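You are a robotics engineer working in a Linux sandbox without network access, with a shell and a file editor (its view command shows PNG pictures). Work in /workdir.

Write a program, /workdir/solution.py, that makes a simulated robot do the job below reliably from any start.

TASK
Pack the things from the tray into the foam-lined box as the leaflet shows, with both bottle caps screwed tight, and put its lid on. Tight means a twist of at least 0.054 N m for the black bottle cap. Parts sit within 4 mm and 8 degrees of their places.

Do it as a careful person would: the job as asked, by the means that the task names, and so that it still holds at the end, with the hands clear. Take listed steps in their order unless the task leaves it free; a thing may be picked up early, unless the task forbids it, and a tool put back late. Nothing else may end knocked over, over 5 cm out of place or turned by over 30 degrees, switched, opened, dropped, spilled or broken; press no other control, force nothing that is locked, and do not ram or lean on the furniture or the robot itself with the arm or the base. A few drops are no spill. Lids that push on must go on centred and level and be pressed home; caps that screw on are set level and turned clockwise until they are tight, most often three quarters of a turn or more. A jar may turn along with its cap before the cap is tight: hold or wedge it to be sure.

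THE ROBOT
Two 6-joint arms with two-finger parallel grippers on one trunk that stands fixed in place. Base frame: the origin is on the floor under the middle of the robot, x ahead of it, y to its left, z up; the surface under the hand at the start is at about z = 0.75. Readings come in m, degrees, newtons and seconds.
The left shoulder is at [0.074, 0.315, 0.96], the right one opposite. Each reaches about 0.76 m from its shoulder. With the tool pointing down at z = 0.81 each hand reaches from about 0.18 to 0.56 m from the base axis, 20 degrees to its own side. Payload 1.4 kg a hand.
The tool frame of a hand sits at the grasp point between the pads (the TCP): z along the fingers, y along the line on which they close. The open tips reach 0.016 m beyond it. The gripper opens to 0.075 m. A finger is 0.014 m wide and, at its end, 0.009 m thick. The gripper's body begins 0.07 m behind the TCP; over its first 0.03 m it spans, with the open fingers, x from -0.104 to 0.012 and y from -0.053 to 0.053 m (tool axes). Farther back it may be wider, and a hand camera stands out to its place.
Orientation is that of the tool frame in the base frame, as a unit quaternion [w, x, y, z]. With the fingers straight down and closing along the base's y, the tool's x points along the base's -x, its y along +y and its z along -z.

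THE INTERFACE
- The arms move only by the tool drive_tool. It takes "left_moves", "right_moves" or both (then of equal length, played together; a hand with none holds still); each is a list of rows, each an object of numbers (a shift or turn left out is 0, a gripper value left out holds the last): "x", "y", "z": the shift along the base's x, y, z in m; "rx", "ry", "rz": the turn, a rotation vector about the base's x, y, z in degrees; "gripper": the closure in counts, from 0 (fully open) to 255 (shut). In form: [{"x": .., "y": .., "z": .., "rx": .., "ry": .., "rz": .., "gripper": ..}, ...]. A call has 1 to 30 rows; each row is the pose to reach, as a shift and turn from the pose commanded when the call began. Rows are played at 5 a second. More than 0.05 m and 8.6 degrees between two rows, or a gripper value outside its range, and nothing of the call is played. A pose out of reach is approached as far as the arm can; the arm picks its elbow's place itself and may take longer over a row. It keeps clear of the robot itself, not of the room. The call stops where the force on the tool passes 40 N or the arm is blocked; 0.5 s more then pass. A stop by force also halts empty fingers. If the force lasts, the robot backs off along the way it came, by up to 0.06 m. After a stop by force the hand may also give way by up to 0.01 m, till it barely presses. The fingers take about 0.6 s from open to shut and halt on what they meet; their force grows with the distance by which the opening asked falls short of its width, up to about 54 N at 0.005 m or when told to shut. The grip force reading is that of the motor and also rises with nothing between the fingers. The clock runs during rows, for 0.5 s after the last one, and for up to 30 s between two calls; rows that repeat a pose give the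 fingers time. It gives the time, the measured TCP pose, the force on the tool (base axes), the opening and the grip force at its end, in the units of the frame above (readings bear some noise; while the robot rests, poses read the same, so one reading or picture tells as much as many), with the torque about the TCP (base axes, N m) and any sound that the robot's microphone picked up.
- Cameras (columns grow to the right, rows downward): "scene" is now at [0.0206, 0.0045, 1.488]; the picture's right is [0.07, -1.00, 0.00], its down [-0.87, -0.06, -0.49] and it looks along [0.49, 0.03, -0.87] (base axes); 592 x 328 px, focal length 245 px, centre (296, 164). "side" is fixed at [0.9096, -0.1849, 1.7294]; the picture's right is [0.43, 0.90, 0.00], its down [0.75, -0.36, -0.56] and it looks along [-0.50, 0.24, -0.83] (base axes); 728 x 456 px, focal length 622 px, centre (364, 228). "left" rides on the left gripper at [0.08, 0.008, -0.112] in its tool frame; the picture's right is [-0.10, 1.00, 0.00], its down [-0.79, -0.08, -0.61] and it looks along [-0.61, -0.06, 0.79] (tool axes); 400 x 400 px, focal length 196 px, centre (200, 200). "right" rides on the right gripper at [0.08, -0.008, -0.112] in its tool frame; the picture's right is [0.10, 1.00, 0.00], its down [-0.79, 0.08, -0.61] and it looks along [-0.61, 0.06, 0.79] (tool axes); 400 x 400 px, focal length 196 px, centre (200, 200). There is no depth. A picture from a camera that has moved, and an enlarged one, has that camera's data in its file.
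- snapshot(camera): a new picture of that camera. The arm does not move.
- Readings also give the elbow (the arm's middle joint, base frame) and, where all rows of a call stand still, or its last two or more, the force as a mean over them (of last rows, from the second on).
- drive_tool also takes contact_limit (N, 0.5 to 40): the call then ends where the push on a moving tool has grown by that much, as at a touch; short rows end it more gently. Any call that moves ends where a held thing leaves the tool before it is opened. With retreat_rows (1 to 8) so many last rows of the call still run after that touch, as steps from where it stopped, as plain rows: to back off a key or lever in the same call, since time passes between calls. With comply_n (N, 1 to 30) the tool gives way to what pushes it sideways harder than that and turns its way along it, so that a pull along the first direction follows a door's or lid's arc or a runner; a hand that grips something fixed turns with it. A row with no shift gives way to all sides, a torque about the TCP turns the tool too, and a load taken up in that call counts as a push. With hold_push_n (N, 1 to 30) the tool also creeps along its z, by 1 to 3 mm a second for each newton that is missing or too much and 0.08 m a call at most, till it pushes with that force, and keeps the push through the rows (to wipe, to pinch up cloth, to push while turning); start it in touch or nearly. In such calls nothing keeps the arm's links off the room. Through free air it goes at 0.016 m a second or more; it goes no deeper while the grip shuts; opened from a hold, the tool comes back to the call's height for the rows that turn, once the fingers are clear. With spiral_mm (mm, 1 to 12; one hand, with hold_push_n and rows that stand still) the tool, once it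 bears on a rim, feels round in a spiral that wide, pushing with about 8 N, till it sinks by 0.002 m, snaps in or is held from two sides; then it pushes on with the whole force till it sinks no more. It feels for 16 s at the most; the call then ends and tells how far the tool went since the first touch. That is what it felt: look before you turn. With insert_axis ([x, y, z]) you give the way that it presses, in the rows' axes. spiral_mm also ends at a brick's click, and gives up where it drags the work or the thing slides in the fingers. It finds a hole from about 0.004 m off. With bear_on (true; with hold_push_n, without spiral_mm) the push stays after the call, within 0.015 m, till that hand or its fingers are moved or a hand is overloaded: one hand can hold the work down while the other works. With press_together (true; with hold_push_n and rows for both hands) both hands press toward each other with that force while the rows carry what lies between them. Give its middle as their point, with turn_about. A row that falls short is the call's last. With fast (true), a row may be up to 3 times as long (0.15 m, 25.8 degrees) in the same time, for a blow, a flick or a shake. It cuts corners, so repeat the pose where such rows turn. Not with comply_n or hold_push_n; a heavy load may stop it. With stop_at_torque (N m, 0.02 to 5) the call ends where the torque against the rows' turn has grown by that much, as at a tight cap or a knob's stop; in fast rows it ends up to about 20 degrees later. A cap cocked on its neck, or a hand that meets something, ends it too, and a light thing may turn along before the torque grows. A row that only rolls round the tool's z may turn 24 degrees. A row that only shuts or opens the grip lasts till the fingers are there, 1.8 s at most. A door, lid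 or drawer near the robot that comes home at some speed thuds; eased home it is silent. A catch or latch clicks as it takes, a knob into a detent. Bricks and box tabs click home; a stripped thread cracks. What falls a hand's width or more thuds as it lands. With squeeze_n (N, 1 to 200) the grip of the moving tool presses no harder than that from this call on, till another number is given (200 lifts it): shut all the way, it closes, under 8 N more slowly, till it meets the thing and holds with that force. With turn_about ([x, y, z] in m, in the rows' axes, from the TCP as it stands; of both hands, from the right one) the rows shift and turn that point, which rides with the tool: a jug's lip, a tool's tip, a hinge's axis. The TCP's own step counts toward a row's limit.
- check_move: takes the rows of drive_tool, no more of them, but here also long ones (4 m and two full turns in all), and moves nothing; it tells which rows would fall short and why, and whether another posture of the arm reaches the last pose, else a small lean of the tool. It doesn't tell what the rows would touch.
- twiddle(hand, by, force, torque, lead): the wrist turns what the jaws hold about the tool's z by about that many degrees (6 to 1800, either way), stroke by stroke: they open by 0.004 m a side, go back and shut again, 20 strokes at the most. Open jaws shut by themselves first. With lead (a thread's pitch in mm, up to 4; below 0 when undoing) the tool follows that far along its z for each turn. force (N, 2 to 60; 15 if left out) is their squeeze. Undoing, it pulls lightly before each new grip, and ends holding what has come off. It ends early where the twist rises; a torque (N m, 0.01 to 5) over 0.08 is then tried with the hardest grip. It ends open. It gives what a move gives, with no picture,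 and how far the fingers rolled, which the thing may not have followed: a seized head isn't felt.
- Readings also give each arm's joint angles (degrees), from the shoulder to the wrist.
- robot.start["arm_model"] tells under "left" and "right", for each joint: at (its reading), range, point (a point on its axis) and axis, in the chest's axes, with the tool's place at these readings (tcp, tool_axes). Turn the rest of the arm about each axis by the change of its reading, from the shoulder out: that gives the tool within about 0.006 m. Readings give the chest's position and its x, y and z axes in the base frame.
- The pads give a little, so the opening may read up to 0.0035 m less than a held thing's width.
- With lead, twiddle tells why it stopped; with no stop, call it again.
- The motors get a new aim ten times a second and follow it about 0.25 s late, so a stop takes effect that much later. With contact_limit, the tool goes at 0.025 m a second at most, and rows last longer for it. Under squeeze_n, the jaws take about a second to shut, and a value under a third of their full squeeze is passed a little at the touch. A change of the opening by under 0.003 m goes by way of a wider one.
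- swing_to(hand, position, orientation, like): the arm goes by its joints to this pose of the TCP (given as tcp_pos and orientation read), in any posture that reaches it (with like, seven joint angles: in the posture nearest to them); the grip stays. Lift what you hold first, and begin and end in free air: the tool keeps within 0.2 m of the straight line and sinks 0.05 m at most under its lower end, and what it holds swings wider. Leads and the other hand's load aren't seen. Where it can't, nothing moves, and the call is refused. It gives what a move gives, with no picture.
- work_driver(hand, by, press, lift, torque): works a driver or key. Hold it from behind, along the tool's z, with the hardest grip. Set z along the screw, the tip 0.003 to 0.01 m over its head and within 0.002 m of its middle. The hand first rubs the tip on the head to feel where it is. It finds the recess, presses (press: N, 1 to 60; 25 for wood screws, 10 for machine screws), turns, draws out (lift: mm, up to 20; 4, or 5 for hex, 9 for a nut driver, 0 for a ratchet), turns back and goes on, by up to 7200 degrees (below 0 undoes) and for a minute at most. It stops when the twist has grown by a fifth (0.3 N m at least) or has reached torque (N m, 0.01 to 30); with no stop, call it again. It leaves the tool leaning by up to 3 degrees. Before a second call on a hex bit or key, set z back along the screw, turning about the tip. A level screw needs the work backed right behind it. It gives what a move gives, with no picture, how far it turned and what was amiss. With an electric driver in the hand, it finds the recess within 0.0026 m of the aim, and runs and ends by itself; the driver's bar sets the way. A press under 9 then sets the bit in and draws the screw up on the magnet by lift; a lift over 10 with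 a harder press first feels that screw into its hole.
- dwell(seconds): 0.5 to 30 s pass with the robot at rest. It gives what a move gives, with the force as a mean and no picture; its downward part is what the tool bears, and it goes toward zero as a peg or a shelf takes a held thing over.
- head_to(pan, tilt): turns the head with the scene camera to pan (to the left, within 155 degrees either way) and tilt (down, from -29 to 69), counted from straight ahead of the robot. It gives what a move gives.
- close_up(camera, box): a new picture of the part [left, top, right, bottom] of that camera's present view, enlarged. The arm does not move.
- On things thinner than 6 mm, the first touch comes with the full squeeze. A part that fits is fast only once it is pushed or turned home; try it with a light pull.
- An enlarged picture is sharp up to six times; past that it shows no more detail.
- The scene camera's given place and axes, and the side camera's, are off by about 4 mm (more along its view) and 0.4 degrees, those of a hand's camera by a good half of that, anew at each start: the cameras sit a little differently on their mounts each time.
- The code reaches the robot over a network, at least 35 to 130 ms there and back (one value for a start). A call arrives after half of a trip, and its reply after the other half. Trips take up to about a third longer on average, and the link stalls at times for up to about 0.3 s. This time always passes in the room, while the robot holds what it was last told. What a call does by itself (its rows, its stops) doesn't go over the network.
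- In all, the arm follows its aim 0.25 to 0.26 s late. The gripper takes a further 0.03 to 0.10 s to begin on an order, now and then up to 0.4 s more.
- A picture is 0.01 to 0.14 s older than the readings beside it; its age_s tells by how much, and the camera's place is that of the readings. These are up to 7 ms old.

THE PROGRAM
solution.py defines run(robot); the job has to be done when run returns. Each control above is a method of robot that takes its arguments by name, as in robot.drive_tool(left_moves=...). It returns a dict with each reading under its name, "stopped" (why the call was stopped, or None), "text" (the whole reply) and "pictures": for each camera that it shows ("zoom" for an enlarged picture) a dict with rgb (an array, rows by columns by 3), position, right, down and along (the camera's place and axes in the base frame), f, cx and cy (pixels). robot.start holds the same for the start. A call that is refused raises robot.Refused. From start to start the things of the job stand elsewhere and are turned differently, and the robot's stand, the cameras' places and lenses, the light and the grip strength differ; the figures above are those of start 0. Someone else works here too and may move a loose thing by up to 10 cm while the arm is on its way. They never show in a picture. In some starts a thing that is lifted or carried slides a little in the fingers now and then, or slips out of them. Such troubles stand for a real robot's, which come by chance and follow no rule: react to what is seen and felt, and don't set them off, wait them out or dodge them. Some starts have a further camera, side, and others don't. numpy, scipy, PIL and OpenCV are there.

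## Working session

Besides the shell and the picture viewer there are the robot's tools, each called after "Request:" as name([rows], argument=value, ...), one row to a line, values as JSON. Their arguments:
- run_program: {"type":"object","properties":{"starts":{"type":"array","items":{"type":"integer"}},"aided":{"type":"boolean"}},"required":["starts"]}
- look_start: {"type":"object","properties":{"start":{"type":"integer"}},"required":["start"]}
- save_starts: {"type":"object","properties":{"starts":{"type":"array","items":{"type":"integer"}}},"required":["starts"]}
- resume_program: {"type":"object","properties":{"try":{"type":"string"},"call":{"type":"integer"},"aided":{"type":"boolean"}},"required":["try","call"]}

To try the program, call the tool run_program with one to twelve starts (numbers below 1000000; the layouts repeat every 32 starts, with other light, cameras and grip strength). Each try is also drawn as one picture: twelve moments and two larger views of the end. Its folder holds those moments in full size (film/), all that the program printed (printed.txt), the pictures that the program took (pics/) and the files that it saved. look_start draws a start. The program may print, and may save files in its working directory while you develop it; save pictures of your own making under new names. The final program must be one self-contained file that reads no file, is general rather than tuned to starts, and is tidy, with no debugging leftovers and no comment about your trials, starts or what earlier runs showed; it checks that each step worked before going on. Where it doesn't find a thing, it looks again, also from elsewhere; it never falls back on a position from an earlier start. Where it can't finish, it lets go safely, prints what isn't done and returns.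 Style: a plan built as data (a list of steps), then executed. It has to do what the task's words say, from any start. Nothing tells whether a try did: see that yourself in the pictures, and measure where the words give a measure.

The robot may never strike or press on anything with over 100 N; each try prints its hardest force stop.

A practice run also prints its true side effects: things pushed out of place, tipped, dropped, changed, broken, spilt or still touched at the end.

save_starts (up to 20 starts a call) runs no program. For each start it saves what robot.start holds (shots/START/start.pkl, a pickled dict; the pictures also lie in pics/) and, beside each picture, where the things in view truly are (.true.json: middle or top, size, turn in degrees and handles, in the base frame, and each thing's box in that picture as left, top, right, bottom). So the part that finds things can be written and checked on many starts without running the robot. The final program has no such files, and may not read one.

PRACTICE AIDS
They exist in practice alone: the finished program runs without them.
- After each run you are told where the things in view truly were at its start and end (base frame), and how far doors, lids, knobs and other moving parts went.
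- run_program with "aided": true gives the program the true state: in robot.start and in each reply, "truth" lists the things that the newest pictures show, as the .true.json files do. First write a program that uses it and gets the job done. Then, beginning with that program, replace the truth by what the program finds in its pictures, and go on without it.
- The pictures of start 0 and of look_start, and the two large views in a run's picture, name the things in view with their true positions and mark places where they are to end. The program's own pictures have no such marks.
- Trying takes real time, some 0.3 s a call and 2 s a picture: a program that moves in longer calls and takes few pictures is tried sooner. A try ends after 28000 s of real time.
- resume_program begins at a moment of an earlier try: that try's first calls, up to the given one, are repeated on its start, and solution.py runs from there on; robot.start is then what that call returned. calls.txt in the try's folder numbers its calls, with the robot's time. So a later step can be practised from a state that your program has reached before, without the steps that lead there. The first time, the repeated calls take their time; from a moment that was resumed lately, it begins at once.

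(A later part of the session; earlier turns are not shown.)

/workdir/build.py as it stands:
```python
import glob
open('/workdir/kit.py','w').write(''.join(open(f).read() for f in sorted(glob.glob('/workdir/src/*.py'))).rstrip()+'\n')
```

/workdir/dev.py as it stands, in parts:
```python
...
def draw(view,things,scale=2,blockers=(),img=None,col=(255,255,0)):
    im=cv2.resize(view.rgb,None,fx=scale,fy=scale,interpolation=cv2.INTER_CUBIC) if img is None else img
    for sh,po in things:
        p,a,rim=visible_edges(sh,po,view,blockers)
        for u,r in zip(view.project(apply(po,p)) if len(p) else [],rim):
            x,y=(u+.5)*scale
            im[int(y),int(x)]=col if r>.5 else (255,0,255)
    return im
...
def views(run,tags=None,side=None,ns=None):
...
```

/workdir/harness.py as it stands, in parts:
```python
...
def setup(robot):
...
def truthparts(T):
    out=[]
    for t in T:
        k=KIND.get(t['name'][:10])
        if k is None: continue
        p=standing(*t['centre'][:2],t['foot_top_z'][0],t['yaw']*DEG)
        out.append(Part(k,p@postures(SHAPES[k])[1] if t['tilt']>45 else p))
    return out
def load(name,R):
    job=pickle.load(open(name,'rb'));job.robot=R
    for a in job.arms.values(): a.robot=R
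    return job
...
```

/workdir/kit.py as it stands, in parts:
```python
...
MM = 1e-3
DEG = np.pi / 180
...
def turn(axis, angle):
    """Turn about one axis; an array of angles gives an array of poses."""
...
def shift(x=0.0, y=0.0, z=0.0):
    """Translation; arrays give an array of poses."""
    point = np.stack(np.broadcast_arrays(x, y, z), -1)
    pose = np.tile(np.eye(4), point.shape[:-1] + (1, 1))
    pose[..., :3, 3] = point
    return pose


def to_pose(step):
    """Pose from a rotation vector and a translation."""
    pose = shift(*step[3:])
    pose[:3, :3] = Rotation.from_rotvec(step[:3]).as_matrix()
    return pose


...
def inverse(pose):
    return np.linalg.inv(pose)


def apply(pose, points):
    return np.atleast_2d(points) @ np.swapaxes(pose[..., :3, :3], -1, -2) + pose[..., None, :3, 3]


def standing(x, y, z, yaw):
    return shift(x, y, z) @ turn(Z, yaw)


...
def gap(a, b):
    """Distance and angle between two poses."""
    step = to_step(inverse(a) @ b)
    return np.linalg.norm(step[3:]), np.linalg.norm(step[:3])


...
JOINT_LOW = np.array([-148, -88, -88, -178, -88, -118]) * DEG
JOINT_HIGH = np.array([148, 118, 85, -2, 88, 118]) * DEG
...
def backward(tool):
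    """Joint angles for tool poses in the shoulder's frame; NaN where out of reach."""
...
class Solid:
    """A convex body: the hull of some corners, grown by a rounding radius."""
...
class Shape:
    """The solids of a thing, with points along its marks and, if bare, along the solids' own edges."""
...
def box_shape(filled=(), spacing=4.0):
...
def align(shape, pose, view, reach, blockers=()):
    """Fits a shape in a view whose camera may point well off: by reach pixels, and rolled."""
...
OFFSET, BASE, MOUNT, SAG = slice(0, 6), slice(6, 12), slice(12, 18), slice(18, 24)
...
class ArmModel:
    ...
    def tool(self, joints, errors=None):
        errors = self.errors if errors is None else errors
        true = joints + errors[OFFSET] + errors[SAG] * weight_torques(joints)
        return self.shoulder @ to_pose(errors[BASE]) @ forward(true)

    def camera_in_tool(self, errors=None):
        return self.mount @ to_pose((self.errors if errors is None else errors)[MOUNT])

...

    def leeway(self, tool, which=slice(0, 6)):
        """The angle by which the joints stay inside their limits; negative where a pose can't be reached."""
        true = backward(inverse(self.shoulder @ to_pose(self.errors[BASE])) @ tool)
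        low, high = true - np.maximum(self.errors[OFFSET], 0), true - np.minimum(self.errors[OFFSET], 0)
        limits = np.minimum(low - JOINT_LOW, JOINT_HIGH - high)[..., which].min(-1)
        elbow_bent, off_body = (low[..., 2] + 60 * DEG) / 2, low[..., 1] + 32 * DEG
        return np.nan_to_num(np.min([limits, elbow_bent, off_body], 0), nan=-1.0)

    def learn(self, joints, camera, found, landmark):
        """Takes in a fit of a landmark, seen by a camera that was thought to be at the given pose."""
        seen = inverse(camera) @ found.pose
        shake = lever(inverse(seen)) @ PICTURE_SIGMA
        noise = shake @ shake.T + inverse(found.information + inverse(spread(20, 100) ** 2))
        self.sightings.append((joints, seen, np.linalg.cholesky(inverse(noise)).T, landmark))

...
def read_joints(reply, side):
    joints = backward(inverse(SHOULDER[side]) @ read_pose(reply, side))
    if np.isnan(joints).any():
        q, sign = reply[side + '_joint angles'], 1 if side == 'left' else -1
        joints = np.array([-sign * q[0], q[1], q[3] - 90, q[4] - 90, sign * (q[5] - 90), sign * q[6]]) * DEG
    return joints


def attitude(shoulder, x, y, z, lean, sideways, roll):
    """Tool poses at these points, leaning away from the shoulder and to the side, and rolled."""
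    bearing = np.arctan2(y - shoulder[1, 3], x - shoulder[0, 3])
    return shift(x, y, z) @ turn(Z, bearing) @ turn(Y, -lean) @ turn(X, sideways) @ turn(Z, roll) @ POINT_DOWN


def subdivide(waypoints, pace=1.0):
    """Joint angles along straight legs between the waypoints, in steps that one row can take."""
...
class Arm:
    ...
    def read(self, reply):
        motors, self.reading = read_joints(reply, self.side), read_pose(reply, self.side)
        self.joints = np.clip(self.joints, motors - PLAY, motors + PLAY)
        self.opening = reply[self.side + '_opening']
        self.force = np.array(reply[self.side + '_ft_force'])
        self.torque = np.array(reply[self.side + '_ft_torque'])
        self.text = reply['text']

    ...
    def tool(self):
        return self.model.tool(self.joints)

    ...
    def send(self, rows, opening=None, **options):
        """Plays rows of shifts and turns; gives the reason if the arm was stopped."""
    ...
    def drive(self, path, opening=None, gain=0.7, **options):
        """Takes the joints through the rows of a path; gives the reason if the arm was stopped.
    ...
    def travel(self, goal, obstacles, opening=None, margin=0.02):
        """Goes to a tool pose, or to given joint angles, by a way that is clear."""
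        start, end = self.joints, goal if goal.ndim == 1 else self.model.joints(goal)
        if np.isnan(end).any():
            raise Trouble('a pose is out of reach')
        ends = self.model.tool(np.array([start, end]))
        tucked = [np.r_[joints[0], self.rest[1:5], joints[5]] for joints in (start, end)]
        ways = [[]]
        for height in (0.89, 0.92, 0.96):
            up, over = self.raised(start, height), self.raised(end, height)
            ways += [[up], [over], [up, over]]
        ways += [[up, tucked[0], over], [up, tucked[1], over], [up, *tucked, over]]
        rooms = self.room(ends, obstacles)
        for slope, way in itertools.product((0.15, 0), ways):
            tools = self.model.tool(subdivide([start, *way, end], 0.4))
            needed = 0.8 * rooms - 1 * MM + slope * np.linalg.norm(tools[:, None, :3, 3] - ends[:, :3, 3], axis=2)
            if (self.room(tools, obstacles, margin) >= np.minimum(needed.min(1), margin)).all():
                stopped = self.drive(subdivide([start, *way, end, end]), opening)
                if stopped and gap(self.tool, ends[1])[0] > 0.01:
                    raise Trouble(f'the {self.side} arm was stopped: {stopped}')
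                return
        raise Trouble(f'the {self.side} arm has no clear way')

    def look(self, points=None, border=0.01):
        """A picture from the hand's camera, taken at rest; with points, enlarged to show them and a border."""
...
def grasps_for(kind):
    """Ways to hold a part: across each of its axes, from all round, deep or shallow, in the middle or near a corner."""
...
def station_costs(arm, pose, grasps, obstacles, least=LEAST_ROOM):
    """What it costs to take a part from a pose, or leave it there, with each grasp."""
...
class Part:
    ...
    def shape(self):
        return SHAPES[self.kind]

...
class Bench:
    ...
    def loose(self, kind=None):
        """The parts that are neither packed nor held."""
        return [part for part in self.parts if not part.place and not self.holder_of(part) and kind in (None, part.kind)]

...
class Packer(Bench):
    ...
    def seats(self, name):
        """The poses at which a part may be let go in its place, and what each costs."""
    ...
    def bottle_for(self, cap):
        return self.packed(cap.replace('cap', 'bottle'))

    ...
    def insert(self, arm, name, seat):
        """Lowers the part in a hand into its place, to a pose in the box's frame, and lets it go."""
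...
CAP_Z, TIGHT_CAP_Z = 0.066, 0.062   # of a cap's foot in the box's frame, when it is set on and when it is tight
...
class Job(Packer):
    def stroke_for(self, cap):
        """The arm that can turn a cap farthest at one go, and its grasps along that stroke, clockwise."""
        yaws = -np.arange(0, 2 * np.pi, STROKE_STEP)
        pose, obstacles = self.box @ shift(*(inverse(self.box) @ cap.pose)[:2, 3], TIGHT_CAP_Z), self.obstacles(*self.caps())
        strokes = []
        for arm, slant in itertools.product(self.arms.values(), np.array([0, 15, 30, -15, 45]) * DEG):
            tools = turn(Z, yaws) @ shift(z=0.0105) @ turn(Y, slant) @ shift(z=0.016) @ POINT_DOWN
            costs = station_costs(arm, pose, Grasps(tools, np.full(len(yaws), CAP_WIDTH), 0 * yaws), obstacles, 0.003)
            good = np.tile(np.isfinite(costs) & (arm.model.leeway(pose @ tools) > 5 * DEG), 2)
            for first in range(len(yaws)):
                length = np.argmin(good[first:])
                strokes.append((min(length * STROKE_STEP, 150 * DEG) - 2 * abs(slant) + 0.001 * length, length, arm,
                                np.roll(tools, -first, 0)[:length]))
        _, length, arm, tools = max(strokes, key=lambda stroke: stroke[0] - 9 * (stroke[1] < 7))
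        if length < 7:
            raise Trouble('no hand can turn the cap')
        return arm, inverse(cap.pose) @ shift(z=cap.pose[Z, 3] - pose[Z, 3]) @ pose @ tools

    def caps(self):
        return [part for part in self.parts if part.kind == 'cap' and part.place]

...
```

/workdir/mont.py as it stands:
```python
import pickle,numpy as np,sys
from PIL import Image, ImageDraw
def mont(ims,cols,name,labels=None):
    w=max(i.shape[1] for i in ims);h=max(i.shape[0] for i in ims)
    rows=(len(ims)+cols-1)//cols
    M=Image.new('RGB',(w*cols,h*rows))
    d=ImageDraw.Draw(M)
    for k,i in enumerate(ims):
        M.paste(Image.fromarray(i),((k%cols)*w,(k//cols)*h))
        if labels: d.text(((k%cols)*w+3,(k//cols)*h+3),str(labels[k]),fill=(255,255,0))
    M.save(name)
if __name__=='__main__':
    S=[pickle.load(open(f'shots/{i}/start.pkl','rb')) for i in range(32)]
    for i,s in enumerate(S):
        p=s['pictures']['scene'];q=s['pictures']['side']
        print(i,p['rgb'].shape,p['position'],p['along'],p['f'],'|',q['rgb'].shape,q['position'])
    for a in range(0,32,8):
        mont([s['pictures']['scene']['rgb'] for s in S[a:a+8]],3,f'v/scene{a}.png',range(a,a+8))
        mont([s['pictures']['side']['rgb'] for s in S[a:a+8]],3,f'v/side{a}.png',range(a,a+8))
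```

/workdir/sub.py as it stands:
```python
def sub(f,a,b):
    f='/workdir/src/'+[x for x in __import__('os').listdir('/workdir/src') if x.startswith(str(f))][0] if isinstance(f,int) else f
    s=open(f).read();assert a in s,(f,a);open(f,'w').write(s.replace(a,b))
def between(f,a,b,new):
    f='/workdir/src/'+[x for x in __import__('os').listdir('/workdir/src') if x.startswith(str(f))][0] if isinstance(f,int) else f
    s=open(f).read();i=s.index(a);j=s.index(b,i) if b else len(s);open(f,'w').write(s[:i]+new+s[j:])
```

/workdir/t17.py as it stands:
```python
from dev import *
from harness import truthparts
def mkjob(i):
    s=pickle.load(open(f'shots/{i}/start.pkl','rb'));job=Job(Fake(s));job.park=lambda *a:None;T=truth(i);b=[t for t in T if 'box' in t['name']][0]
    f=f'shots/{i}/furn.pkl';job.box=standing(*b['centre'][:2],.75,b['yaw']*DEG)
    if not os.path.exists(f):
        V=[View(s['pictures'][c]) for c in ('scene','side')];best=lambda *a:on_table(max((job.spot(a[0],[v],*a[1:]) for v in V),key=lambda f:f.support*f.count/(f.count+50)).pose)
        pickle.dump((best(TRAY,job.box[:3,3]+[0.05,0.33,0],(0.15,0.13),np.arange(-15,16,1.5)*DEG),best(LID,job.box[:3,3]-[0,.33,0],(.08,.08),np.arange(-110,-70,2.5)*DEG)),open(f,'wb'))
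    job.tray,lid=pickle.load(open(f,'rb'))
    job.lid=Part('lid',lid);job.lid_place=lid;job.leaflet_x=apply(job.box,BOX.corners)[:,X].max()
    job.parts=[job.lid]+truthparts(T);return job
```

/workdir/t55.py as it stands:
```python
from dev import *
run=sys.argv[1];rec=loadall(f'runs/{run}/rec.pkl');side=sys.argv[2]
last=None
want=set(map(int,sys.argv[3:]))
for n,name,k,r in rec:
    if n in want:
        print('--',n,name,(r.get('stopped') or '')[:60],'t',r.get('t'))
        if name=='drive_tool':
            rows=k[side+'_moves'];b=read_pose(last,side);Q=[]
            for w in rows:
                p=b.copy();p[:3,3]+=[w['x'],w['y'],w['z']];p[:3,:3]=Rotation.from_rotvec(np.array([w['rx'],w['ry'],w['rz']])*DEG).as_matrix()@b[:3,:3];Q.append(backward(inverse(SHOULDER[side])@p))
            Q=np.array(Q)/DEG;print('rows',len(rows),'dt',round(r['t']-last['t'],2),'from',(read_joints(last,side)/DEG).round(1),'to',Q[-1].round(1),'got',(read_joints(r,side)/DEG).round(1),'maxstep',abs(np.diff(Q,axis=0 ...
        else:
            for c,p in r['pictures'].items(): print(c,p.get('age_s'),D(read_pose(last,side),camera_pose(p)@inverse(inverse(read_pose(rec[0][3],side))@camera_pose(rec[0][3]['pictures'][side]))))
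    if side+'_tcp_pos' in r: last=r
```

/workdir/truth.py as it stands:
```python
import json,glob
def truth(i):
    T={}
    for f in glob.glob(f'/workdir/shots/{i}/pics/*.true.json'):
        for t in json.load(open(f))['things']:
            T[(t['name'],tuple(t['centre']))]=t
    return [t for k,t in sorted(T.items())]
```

```bash
cd /workdir; cat > t56.py <<'E'
from dev import *
from harness import truthparts
U=np.r_[[DEG]*9,[MM]*3,[DEG]*3,[MM]*3,[DEG]*6]
for run in sys.argv[1:]:
    lay=int(run.split('start')[1])%32
    job=pickle.load(open(f'runs/{run}/job{2 if run<"029" else 1}.pkl','rb'));m=job.arms['left'].model
    b=[t for t in truth(lay) if 'box' in t['name']][0]
    P=truthparts(truth(lay));move=job.box@inverse(standing(*b['centre'][:2],.75,b['yaw']*DEG))
    S=Shape([Solid(apply(move@p.pose,s.corners)/MM,s.radius/MM) for p in P for s in p.shape.solids],spacing=4)
    print(run,(m.errors/U).round(1)[:12]);out=[]
    for v in [v for v in views(run,side='left',tags=['find the parts']) if v.focal<220][:12]:
        f=align(S,np.eye(4),v,35)
        if f.count<250: continue
        true=inverse(f.pose)@v.pose;tool=true@inverse(m.camera_in_tool());q=v.d['joints']
        d=turn(Z,-q[0])[:3,:3]@(true-v.pose)[:3,3]/MM
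        out.append((q[2],'%d %.2f %4d %s radial/side/up %s rot %.1f'%(v.n,f.support,f.count,(q/DEG).round(),d.round(1),gap(true,v.pose)[1]/DEG)))
    for _,o in sorted(out): print('  ',o)
E
(python t56.py 029_start104 029_start105 029_start106 > o1.txt 2>&1 &); python t56.py 025_start96 025_start97 025_start99 025_start100 > o2.txt 2>&1; cat o1.txt o2.txt
```

```text
029_start104 [ 0.4  0.1  0.1  0.1 -1.3  1.2  0.3 -1.1  0.1 -1.1  3.7 -0.7]
   64 0.85  489 [ 12.  51. -47. -30.   1.  -1.] radial/side/up [ 3.9 -1.3 -0.1] rot 0.8
   60 0.86  785 [  8.  48. -42. -17.   2. -85.] radial/side/up [ 0.3  0.5 -1.3] rot 0.2
   76 0.87  869 [ 18.  46. -40. -17.   2. -37.] radial/side/up [ 1.7 -0.4 -0.7] rot 0.4
   70 0.85  427 [  35.   46.  -38.  -14.    2. -106.] radial/side/up [ 0.5  2.  -3.3] rot 0.7
   72 0.84  854 [  1.  46. -37. -14.   0. 104.] radial/side/up [-0.3  1.2  0.1] rot 0.3
   58 0.83 1104 [ 18.  31. -13. -18.   1.  -1.] radial/side/up [ 1.5  0.5 -1.5] rot 0.3
   62 0.87  902 [  2.  10.  17. -36.  -0.  81.] radial/side/up [1.2 2.  0.2] rot 0.3
   78 0.87  736 [ 13. -10.  34. -34.   0.  33.] radial/side/up [1.7 2.2 0.3] rot 0.5
   66 0.87  549 [ 32. -12.  43. -60.   7. -62.] radial/side/up [ 2.4 -0.1 -0.4] rot 0.4
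029_start105 [ 0.1 -0.   0.1  1.9 -1.3 -1.   0.3 -0.9  0.  13.6 -2.9 -2. ]
   70 0.87  935 [ -12.   52.  -48.  -11.    1. -104.] radial/side/up [-0.7 -0.6  1.7] rot 0.4
   73 0.85 1114 [-13.  48. -42. -13.   0. 106.] radial/side/up [-1.1  0.4  0.1] rot 0.3
   63 0.89  391 [ -0.  41. -29. -39.   1.   0.] radial/side/up [ 0.8 -0.2  0.7] rot 0.3
   59 0.87  806 [ -2.  38. -25. -26.   2. -84.] radial/side/up [ 0.3  0.4 -0.2] rot 0.2
   57 0.84 1179 [  5.  23.  -2. -22.   1.   1.] radial/side/up [ 2.3  0.6 -0.8] rot 0.2
   61 0.88  951 [-19.   6.  20. -38.  -1.  83.] radial/side/up [0.9 2.6 0.5] rot 0.4
   79 0.87  738 [-27.   1.  24. -37.  -0.  36.] radial/side/up [0.3 1.2 0.2] rot 0.2
   77 0.89  595 [ 18. -17.  39. -33.   2. -33.] radial/side/up [1.5 0.2 0.4] rot 0.3
   65 0.90  386 [ 21. -19.  47. -59.   6. -62.] radial/side/up [ 1.3 -0.4  0.2] rot 0.5
029_start106 [  0.3   0.   -0.1  -5.5  -1.4  -1.1   0.2  -0.8   0.1 -16.9   8.4   1.5]
   69 0.84  411 [-16.  54. -48. -32.  -1.  67.] radial/side/up [-1.5  2.8  1. ] rot 0.8
   63 0.85  407 [ -3.  47. -39. -27.   1.   2.] radial/side/up [ 3.6 -2.7  0. ] rot 0.8
   73 0.78 1016 [-24.  47. -38.  -8.   0. 106.] radial/side/up [-0.4  0.9 -0.2] rot 0.4
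   77 0.82  890 [  0.  46. -38. -12.   2. -34.] radial/side/up [ 2.3 -1.8  0.8] rot 0.6
   59 0.83  986 [-12.  46. -37. -13.   2. -83.] radial/side/up [ 1.  -1.3 -0.7] rot 0.4
   71 0.81  288 [   9.   41.  -26.  -14.    2. -102.] radial/side/up [ 3.5 -1.2 -1.8] rot 0.5
   57 0.82 1249 [ -4.  35. -18. -11.   1.   2.] radial/side/up [ 2.9 -1.3 -0.3] rot 0.5
   61 0.81  903 [-26.  16.   9. -29.  -1.  83.] radial/side/up [1.7 2.1 0.4] rot 0.4
   79 0.80  421 [ 23.   6.  20. -30.   1.  38.] radial/side/up [ 2.7 -3.6  2. ] rot 1.1
   65 0.82  568 [  7. -13.  44. -55.   8. -57.] radial/side/up [ 3.8 -1.3  1.6] rot 0.6
025_start96 [ 0.   0.   0.   0.   0.   0.   0.  -0.7  0.   0.   0.   0. ]
   61 0.82  288 [  36.   53.  -52.  -10.    2. -107.] radial/side/up [ 0.1  4.4 -3.1] rot 0.6
   57 0.73  537 [ 17.  50. -41. -43.   3. -67.] radial/side/up [-1.8 -1.9 -0.6] rot 0.5
   55 0.80  342 [ 14.  46. -39. -36.   1.  -1.] radial/side/up [ 1.3 -0.1 -0.8] rot 0.4
   49 0.73  959 [ 17.  43. -34. -13.   1.  -1.] radial/side/up [ 3.  -0.  -1.9] rot 0.6
   63 0.75  741 [ -2.  43. -33. -19.   0. 104.] radial/side/up [-0.8  0.8 -1.7] rot 0.3
   51 0.77  527 [ 35.  22.   0. -35.   3. -85.] radial/side/up [ 1.1 -3.6  1.8] rot 0.8
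   69 0.74  635 [ 39.  11.  12. -37.   1.  33.] radial/side/up [ 2.4 -2.4 -0. ] rot 0.8
   53 0.73  998 [  4.   6.  20. -39.  -1.  81.] radial/side/up [ 3.3  0.2 -0.6] rot 0.6
   67 0.72 1228 [  1.   0.  25. -38.   2. -35.] radial/side/up [ 2.3  1.5 -1.1] rot 0.6
   59 0.76  449 [ 37.   3.  28. -64.  -4.  61.] radial/side/up [ 2.7 -1.8  0.1] rot 0.6
025_start97 [ 0.   0.   0.   0.   0.   0.   0.  -0.7  0.   0.   0.   0. ]
   99 0.83  753 [  8.  58. -60.  -7.  -2.  83.] radial/side/up [-1.4  0.2 -0.4] rot 0.5
   107 0.81  284 [  26.   53.  -50.   -7.   -0. -103.] radial/side/up [-1.  -0.6  0.1] rot 0.8
   101 0.85  510 [  3.  48. -40. -31.  -2.  -2.] radial/side/up [ 1.9 -0.7  0.3] rot 0.4
   95 0.84 1184 [  7.  43. -33.  -9.  -1.  -2.] radial/side/up [ 1.9 -1.7 -0.2] rot 0.6
   109 0.79  886 [-10.  43. -33. -14.  -2. 100.] radial/side/up [-0.7 -0.1  0.1] rot 0.3
   97 0.81  594 [ 21.  34. -17. -26.   1. -83.] radial/side/up [ 0.  -0.  -1.7] rot 0.5
   115 0.83  484 [ 29.  30. -13. -26.  -1.  37.] radial/side/up [ 1.  -3.  -0.2] rot 0.6
   113 0.82  879 [ 10.  12.  13. -33.  -0. -36.] radial/side/up [ 2.5 -0.7  0.1] rot 0.5
   103 0.84  867 [-20.  -9.  40. -60.   0. -68.] radial/side/up [ 2.5 -0.3  0.2] rot 0.4
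025_start99 [ 0.   0.   0.   0.   0.   0.   0.  -0.7  0.   0.   0.   0. ]
   57 0.67  710 [-21.  60. -58. -33.   2. -65.] radial/side/up [-0.5 -0.6 -1.2] rot 0.3
   69 0.67  939 [ -7.  55. -56. -11.  -0.  37.] radial/side/up [ 1.9 -2.1 -1.9] rot 0.5
   51 0.71  427 [  5.  55. -55. -12.   1. -85.] radial/side/up [-1.7 -4.3  5.7] rot 1.0
   55 0.70  730 [ -6.  55. -54. -27.  -0.   1.] radial/side/up [ 2.4  0.6 -0.3] rot 0.5
   71 0.73  288 [ -4.  53. -45. -49.   1. -18.] radial/side/up [ 3.7 -1.5  0.4] rot 0.5
   61 0.75  351 [  10.   47.  -40.  -13.    1. -105.] radial/side/up [-2.7 -3.7  2.2] rot 0.9
   63 0.68 1015 [-29.  40. -27. -19.  -1. 106.] radial/side/up [ 0.2  2.8 -0.6] rot 0.4
   67 0.66 1196 [-24.  33. -17. -27.   1. -35.] radial/side/up [ 2.  -1.1 -0.4] rot 0.5
   49 0.65 1113 [ -4.  31. -14. -18.   0.   1.] radial/side/up [ 0.9 -4.9  1.5] rot 0.8
   53 0.70 1218 [-14.  25.  -3. -33.  -1.  84.] radial/side/up [-0.2  1.  -2.2] rot 0.2
   59 0.72  421 [ 15.  -6.  36. -61.  -5.  62.] radial/side/up [ 1.2 -2.2 -1.5] rot 0.5
025_start100 [ 0.   0.   0.   0.   0.   0.   0.  -0.7  0.   0.   0.   0. ]
   67 0.79  465 [ -5.  56. -52. -32.  -1.  66.] radial/side/up [ 0.4 -0.  -1.5] rot 0.4
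   75 0.76  793 [  6.  50. -45. -11.   2. -36.] radial/side/up [ 5.1 -1.7  2.3] rot 0.9
   63 0.83  490 [  2.  49. -42. -28.   1.   0.] radial/side/up [ 3.6 -1.4  2.5] rot 0.7
   59 0.77 1069 [ -3.  46. -38. -15.   2. -84.] radial/side/up [ 3.7 -2.2  1.7] rot 0.8
   57 0.78 1106 [  3.  44. -34.  -6.   0.   0.] radial/side/up [ 3.3 -1.9 -0.7] rot 0.6
   71 0.80 1104 [-19.  34. -17. -18.  -0. 103.] radial/side/up [3.2 0.6 0.1] rot 0.3
   61 0.77 1048 [-16.  23.  -0. -29.  -0.  83.] radial/side/up [3.  0.5 0. ] rot 0.3
   65 0.79  485 [ 15.  -2.  34. -58.   7. -61.] radial/side/up [ 2.3 -0.7  1.9] rot 0.9
```

```bash
cd /workdir; cat > t54.py <<'E'
from dev import *
from harness import truthparts
run='029_start103'
job=pickle.load(open(f'runs/{run}/job1.pkl','rb'))
b=[t for t in truth(7) if 'box' in t['name']][0]
P=truthparts(truth(7));move=job.box@inverse(standing(*b['centre'][:2],.75,b['yaw']*DEG));m=job.arms['left'].model
V=views(run,side='left',ns=[28,286,60])
for v in V: v.pose=m.tool(v.d['joints'])@m.camera_in_tool()
ims=[draw(v,[(p.shape,move@p.pose) for p in P]+[(box_shape(),job.box)],1.5) for v in V]
mont(ims,3,'v/b.png',[str(v.n)+str((v.d['joints']/DEG).round().astype(int)) for v in V])
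E
python t54.py; python t55.py 029_start103 left 27 28 283 284 285 286
```

```text
-- 27 drive_tool  t 46.3
rows 19 dt 4.6 from [ 55.2   3.8  14.2 -33.2  -0.3   0.1] to [-42.9  32.3 -27.7 -19.7  -0.5   0.1] got [-42.8  31.3 -26.4 -20.5  -0.4   0.6] maxstep [5.4 1.6 2.3 0.7 0.  0. ] [42.8, 31.4, 0.0, 63.4, 69.6, 89.5, 0.6] []
-- 28 snapshot  t None
left 0.033 [-0.2 0.1 -0.4 | -0.0 0.1 0.0]
-- 283 drive_tool  t 826.7
rows 11 dt 3.0 from [ -9.4  54.5 -54.8 -21.9   9.4  74.1] to [  4.2  51.1 -45.  -43.6  12.  -11.6] got [  4.2  52.5 -47.7 -41.4  11.5 -11.3] maxstep [1.3 0.4 1.1 2.2 0.3 8.5] [-4.2, 52.6, 0.0, 42.1, 48.8, 101.4, -11.3] ['stops so far: 2, the hardest at 40 N']
-- 284 snapshot  t None
left 0.053 [0.2 -0.2 0.0 | 0.1 0.1 0.1]
-- 285 drive_tool  t 829.5
rows 10 dt 2.8 from [  4.2  52.5 -47.7 -41.4  11.5 -11.3] to [ 20.6  -6.1  43.  -76.6  16.9 -74.6] got [ 20.9  -6.2  41.7 -75.7  15.6 -75. ] maxstep [ 1.8  6.6 10.2  4.   0.6  7. ] [-21.0, -6.2, 0.0, 131.7, 14.3, 105.6, -75.0] ['stops so far: 2, the hardest at 40 N']
-- 286 snapshot  t None
left 0.054 [-0.0 0.6 -0.5 | -0.2 -0.0 -0.1]
```

View /workdir/v/b.png

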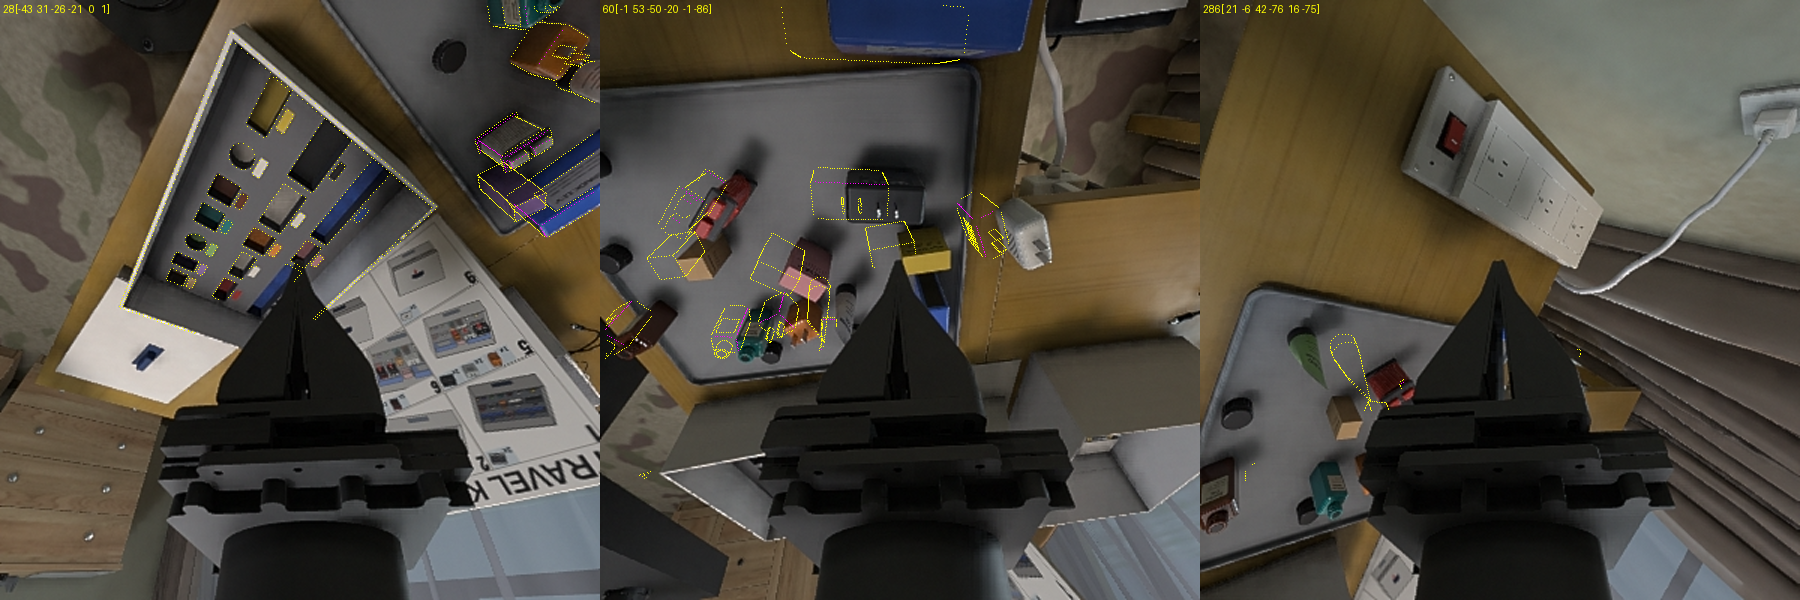

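```bash
cd /workdir; cat > solution.py <<'E'
import sys
sys.path.insert(0,'/workdir')
from harness import *
def run(robot):
    R,LOG=setup(robot);job=load('/workdir/runs/029_start103/job2.pkl',R);arm=job.arms['left']
    arm.read(robot.start);arm.aim=arm.joints=read_joints(robot.start,'left')
    for k in range(3): arm.look()
    R.dwell(seconds=1);arm.look()
    arm.send([np.zeros(6)]);arm.look()
    q0=np.array([6,18,3,-29,-2,-1.5])*DEG;q1=np.array([-.7,53,-50.5,-19.5,-1.5,-86])*DEG;q2=np.array([4.2,52,-46,-42,11.5,-11.3])*DEG;q3=np.array([20.9,-6.2,42,-76,16,-75])*DEG
    for a,b in ((q0,q1),(q2,q3),(q0,q1),(q2,q3)):
        for q in (a,b): LOG(arm.drive(subdivide([arm.joints,q,q])))
        arm.look();arm.look()
    for e in (-20,-25,-30,-35,-40,-45,-50,-55,-60,-50,-40,-30):
        q=np.array([-8,49+(e+45)*-.6,e,0,-3,105.]);q[3]=-12-q[1]-q[2];q*=DEG
        LOG(e,arm.drive(subdivide([arm.joints,q,q],.5)),arm.force);arm.look()
E
cat > t59.py <<'E'
from dev import *
from harness import truthparts
run=sys.argv[1]
job=pickle.load(open(f'runs/029_start103/job1.pkl','rb'));m=job.arms['left'].model
b=[t for t in truth(7) if 'box' in t['name']][0]
P=truthparts(truth(7));move=job.box@inverse(standing(*b['centre'][:2],.75,b['yaw']*DEG))
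S=Shape([Solid(apply(move@p.pose,s.corners)/MM,s.radius/MM) for p in P for s in p.shape.solids],spacing=4)
for v in views(run):
    f=align(S,np.eye(4),v,35);true=inverse(f.pose)@v.pose;q=v.d['joints']
    print('%d %.2f %4d %s radial/side/up %s rot %.1f'%(v.n,f.support,f.count,(q/DEG).round(),(turn(Z,-q[0])[:3,:3]@(true-v.pose)[:3,3]/MM).round(1),gap(true,v.pose)[1]/DEG))
E
```

```text
(no output)
```

Request:
resume_program(try="029_start103", call=59)

```text
start 103: the program ran to its end; ended at 164 s after 64 calls; force stops 0; side effects: none; picture: runs/030_start103/film.png
truly, at the start (base frame, m): foam-lined travel box middle [0.413, -0.06, 0.795], turned -84.0 degrees; brown bath oil bottle middle [0.348, 0.232, 0.785], turned -157.0 degrees; teal mouthwash bottle middle [0.443, 0.21, 0.785], turned -14.0 degrees; blue travel battery middle [0.618, 0.433, 0.783], turned -5.0 degrees; blue travel battery middle [0.623, 0.195, 0.787], turned -90.0 degrees; pink soap carton middle [0.513, 0.279, 0.782], turned 138.0 degrees; black travel adaptor middle [0.587, 0.334, 0.785], turned -8.0 degrees; white mat heater middle [0.71, 0.29, 0.786], turned -68.0 degrees; orange cube charger middle [0.492, 0.214, 0.782], turned 22.0 degrees; white cable reel middle [0.535, 0.166, 0.784], turned 80.0 degrees; red cable reel middle [0.466, 0.341, 0.784], turned 43.0 degrees; white shower gel tube middle [0.538, 0.231, 0.792], turned 106.0 degrees; green hand cream tube middle [0.373, 0.373, 0.792], turned 141.0 degrees; yellow plaster carton middle [0.617, 0.284, 0.779], turned 3.0 degrees; purple cotton bud carton middle [0.575, 0.144, 0.79], turned -18.0 degrees; beige thread carton middle [0.431, 0.298, 0.777], turned -90.0 degrees
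truly, at the end (base frame, m): foam-lined travel box middle [0.413, -0.06, 0.795], turned -84.0 degrees; brown bath oil bottle middle [0.348, 0.232, 0.785], turned -157.0 degrees; teal mouthwash bottle middle [0.443, 0.21, 0.785], turned -14.0 degrees; blue travel battery middle [0.618, 0.433, 0.783], turned -5.0 degrees; blue travel battery middle [0.623, 0.195, 0.787], turned -90.0 degrees; pink soap carton middle [0.513, 0.279, 0.782], turned 138.0 degrees; black travel adaptor middle [0.587, 0.334, 0.785], turned -8.0 degrees; white mat heater middle [0.71, 0.29, 0.786], turned -68.0 degrees; orange cube charger middle [0.492, 0.214, 0.782], turned 22.0 degrees; white cable reel middle [0.535, 0.166, 0.784], turned 80.0 degrees; red cable reel middle [0.466, 0.341, 0.784], turned 43.0 degrees; white shower gel tube middle [0.538, 0.231, 0.792], turned 106.0 degrees; green hand cream tube middle [0.373, 0.373, 0.792], turned 141.0 degrees; yellow plaster carton middle [0.617, 0.284, 0.779], turned 3.0 degrees; purple cotton bud carton middle [0.575, 0.144, 0.79], turned -18.0 degrees; beige thread carton middle [0.431, 0.298, 0.777], turned -90.0 degrees
```

```bash
cd /workdir; python t59.py 030_start103; cat runs/030_start103/log.txt; ls runs/030_start103/pics | head
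```

```text
3 0.86  922 [ -1.  53. -52. -19.  -2. -86.] radial/side/up [-11.   -0.6  -2.8] rot 0.3
4 0.86  922 [ -1.  53. -52. -19.  -2. -86.] radial/side/up [-10.9  -0.6  -2.7] rot 0.3
5 0.86  922 [ -1.  53. -52. -19.  -2. -86.] radial/side/up [-10.9  -0.7  -2.8] rot 0.3
7 0.86  931 [ -1.  53. -52. -19.  -2. -86.] radial/side/up [-11.   -0.9  -2.7] rot 0.4
9 0.86  934 [ -1.  53. -52. -19.  -1. -86.] radial/side/up [-11.3  -1.1  -3.5] rot 0.3
14 0.86  906 [ -1.  52. -47. -21.  -1. -85.] radial/side/up [-7.3 -2.1 -2.8] rot 0.3
15 0.86  906 [ -1.  52. -47. -21.  -1. -85.] radial/side/up [-7.3 -2.2 -2.8] rot 0.3
18 0.82  252 [ 21.  -6.  40. -75.  16. -75.] radial/side/up [ 4.9 -6.5 14.4] rot 2.5
19 0.82  229 [ 21.  -6.  40. -75.  16. -75.] radial/side/up [ 2.6 -6.6 11.1] rot 1.8
22 0.71  922 [ -1.  53. -50. -19.  -1. -86.] radial/side/up [ -5.6  -6.3 -12.9] rot 5.3
25 0.86  913 [ -1.  53. -51. -19.  -1. -86.] radial/side/up [-9.8 -2.5 -3.7] rot 0.4
28 0.77  251 [ 21.  -6.  41. -76.  16. -75.] radial/side/up [ 4.6 -3.9  4.4] rot 2.6
29 0.81  231 [ 21.  -6.  41. -76.  16. -75.] radial/side/up [ 3.7 -7.2 12. ] rot 1.9
32 0.85 1112 [ -8.  33. -19. -27.  -3. 105.] radial/side/up [ 0.5 -0.6 -0.2] rot 0.1
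34 0.85 1076 [ -8.  37. -25. -24.  -3. 105.] radial/side/up [-0.2 -0.2  0.3] rot 0.2
36 0.84 1133 [ -8.  40. -29. -23.  -3. 105.] radial/side/up [-0.2  0.1  0.3] rot 0.3
38 0.84 1136 [ -8.  43. -35. -20.  -3. 105.] radial/side/up [-1.9 -0.7 -1. ] rot 0.3
40 0.83 1148 [ -8.  46. -41. -18.  -3. 105.] radial/side/up [-3.7 -0.2 -0.5] rot 0.4
44 0.83 1199 [ -8.  49. -45. -16.  -3. 105.] radial/side/up [-5.3 -0.1 -0.8] rot 0.4
46 0.82 1096 [ -8.  52. -49. -17.  -3. 105.] radial/side/up [-7.5 -0.3 -2.9] rot 0.7
50 0.81 1072 [ -8.  55. -55. -20.  -3. 105.] radial/side/up [-13.3  -0.5  -4.3] rot 0.9
54 0.81  901 [ -8.  58. -52. -24.  -3. 105.] radial/side/up [-13.5  -1.7  -5.7] rot 1.1
58 0.82 1085 [ -8.  53. -49. -16.  -3. 105.] radial/side/up [-5.1 -0.9  8.9] rot 3.6
62 0.83 1134 [ -8.  45. -40. -13.  -3. 105.] radial/side/up [-1.4 -0.4 -0.9] rot 0.9
64 0.84 1222 [ -8.  40. -30. -12.  -3. 105.] radial/side/up [ 0.4 -1.5 -0.7] rot 0.5
[10 110s 1c] None
[11 113s 1c] None
[16 118s 1c] None
[17 120s 1c] None
[20 123s 1c] None
[21 127s 1c] None
[26 131s 1c] None
[27 134s 1c] None
[31 144s 1c] -20 None [-1.5  0.6 -0.6]
[33 146s 1c] -25 None [-4.2 -0.5 -1.1]
[35 147s 1c] -30 None [-1.9  0.7 -0.5]
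[37 148s 1c] -35 None [-1.2  0.8 -0.3]
[39 149s 1c] -40 None [-2.7 -0.1 -0.9]
[41 150s 1c] -45 None [-4.6  0.6 -1.3]
[45 152s 1c] -50 None [-4.1 -0.2 -1.7]
[47 154s 1c] -55 None [-5.3  0.2 -3.9]
[51 156s 1c] -60 None [-23.    3.6 -11.2]
[55 159s 1c] -50 out of reach [ 3.5 -0.6 -2.4]
[59 161s 1c] -40 None [ 2.6 -0.4 -0.3]
[63 163s 1c] -30 None [3.  0.  0.9]
078_left.json
078_left.png
080_left.json
080_left.png
081_left.json
081_left.png
082_left.json
082_left.png
084_left.json
084_left.png
```

```bash
cd /workdir; sed -i "s/V=views(run,side='left',ns=\[28,286,60\])/V=views('030_start103',ns=[18,19,28,29])/; s/mont(ims,3/mont(ims,4/; s/,1.5) for v/,1.2) for v/" t54.py; python t54.py; python t55.py 030_start103 left 17 18 19 21 22 23 24 25 27 28 29
```

```text
-- 17 drive_tool  t 120.3
rows 10 dt 2.7 from [  4.1  52.1 -44.9 -42.7  11.5 -11.7] to [ 20.9  -6.8  42.  -75.5  16.1 -75.4] got [ 21.   -6.1  40.3 -75.1  15.7 -74.7] maxstep [1.9 6.5 9.6 3.6 0.5 7. ] [-21.0, -6.1, 0.0, 130.3, 14.9, 105.6, -74.8] []
-- 18 snapshot  t NoneTraceback (most recent call last):
  File "/workdir/t55.py", line 14, in <module>
    for c,p in r['pictures'].items(): print(c,p.get('age_s'),D(read_pose(last,side),camera_pose(p)@inverse(inverse(read_pose(rec[0][3],side))@camera_pose(rec[0][3]['pictures'][side]))))
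                                                                                                                                                          ~~~~~~~~~~~~~~~~~~~~~^^^^^^
KeyError: 'left'
```

View /workdir/v/b.png

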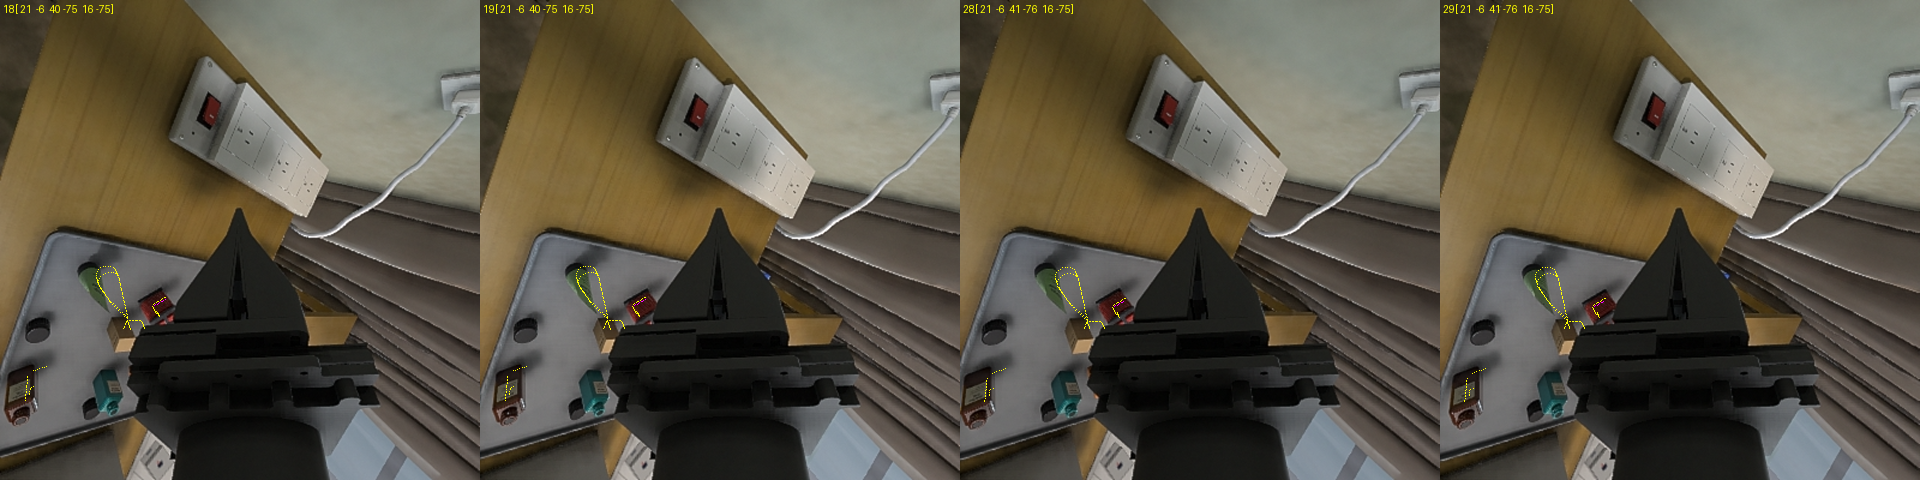

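```bash
cd /workdir; for d in runs/029*; do stat -c '%w %y %n' $d/log.txt; done; python - <<'E'
from sub import *
between(50,"    def leeway(self","    def learn(",'''    def leeway(self, tool, which=slice(0, 6)):
        """The angle by which the joints stay inside their limits; negative where a pose can't be reached.

        The elbow has to stay bent, both as it is read and as it is without the shift of the base.
        """
        true = backward(inverse(self.shoulder @ to_pose(self.errors[BASE])) @ tool)
        low, high = true - np.maximum(self.errors[OFFSET], 0), true - np.minimum(self.errors[OFFSET], 0)
        limits = np.minimum(low - JOINT_LOW, JOINT_HIGH - high)[..., which].min(-1)
        elbow = np.minimum(low[..., 2], backward(inverse(self.shoulder) @ tool)[..., 2] + 10 * DEG)
        return np.nan_to_num(np.min([limits, (elbow + 60 * DEG) / 2, low[..., 1] + 32 * DEG], 0), nan=-1.0)

''')
sub(55,"stopped = self.drive(subdivide([start, *way, end, end]), opening)","stopped = self.drive(subdivide([start, *way, *[end] * (1 + CALMING_ROWS)]), opening)")
sub(55,"def attitude(",'''CALMING_ROWS = 5    # after a long move the hand sways on for a moment, though its readings stand still


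def attitude(''')
sub(80,'''        pose, obstacles = self.box @ shift(*(inverse(self.box) @ cap.pose)[:2, 3], TIGHT_CAP_Z), self.obstacles(*self.caps())
''','''        pose = self.box @ shift(*(inverse(self.box) @ cap.pose)[:2, 3], TIGHT_CAP_Z)
        obstacles = self.obstacles(self.bottle_for(cap.place), *self.caps())
''')
E
python build.py; cat > t60.py <<'E'
from t17 import *
for i in map(int,sys.argv[1:]):
    job=mkjob(i);o=''
    for p in ('teal bottle','brown bottle'):
        q=job.loose(p)[0];q.place=p;q.pose=job.seats(p)[0][0]
    for p in ('teal cap','brown cap'):
        c=Part('cap',job.tray@shift(z=.2));job.parts.append(c);g=grasps_for('cap')
        n=[int(np.isfinite([station_costs(a,e,g,job.obstacles(c)) for e in job.seats(p)[0][:2]]).sum()) for a in job.arms.values()]
        c.pose=job.seats(p)[0][0];c.place=p
        try: arm,s=job.stroke_for(c);o+=' %s leave %s %s %d slant %.0f'%(p,n,arm.side,len(s)*6,np.arccos(-s[0][2,2].clip(-1,1))/DEG)
        except Trouble: o+=' !!'
    print(i,o,flush=True)
E
python t60.py 0 2 3 5 7 11 20 29 30
```

```text
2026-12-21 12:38:18.187276330 +0000 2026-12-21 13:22:54.833962602 +0000 runs/029_start103/log.txt
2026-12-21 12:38:17.600771580 +0000 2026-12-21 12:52:30.460449654 +0000 runs/029_start104/log.txt
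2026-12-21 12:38:18.282843984 +0000 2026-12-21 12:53:36.458296086 +0000 runs/029_start105/log.txt
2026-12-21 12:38:18.174884575 +0000 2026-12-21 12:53:14.912792998 +0000 runs/029_start106/log.txt
0  teal cap leave [112, 110] left 198 slant 0 brown cap leave [66, 46] left 198 slant 0
2  teal cap leave [16, 118] right 216 slant 0 brown cap leave [18, 56] right 210 slant 0
3  teal cap leave [12, 130] right 222 slant 0 brown cap leave [16, 62] right 216 slant 0
5  teal cap leave [8, 118] right 216 slant 0 brown cap leave [10, 56] right 210 slant 0
7  teal cap leave [72, 128] right 210 slant 0 brown cap leave [60, 56] right 210 slant 0
11  teal cap leave [6, 108] right 222 slant 15 brown cap leave [0, 74] right 222 slant 15
20  teal cap leave [78, 104] right 204 slant 0 brown cap leave [66, 44] left 204 slant 0
29  teal cap leave [24, 76] right 210 slant 15 brown cap leave [2, 62] right 222 slant 15
30  teal cap leave [58, 112] right 204 slant 0 brown cap leave [56, 48] right 198 slant 0
```

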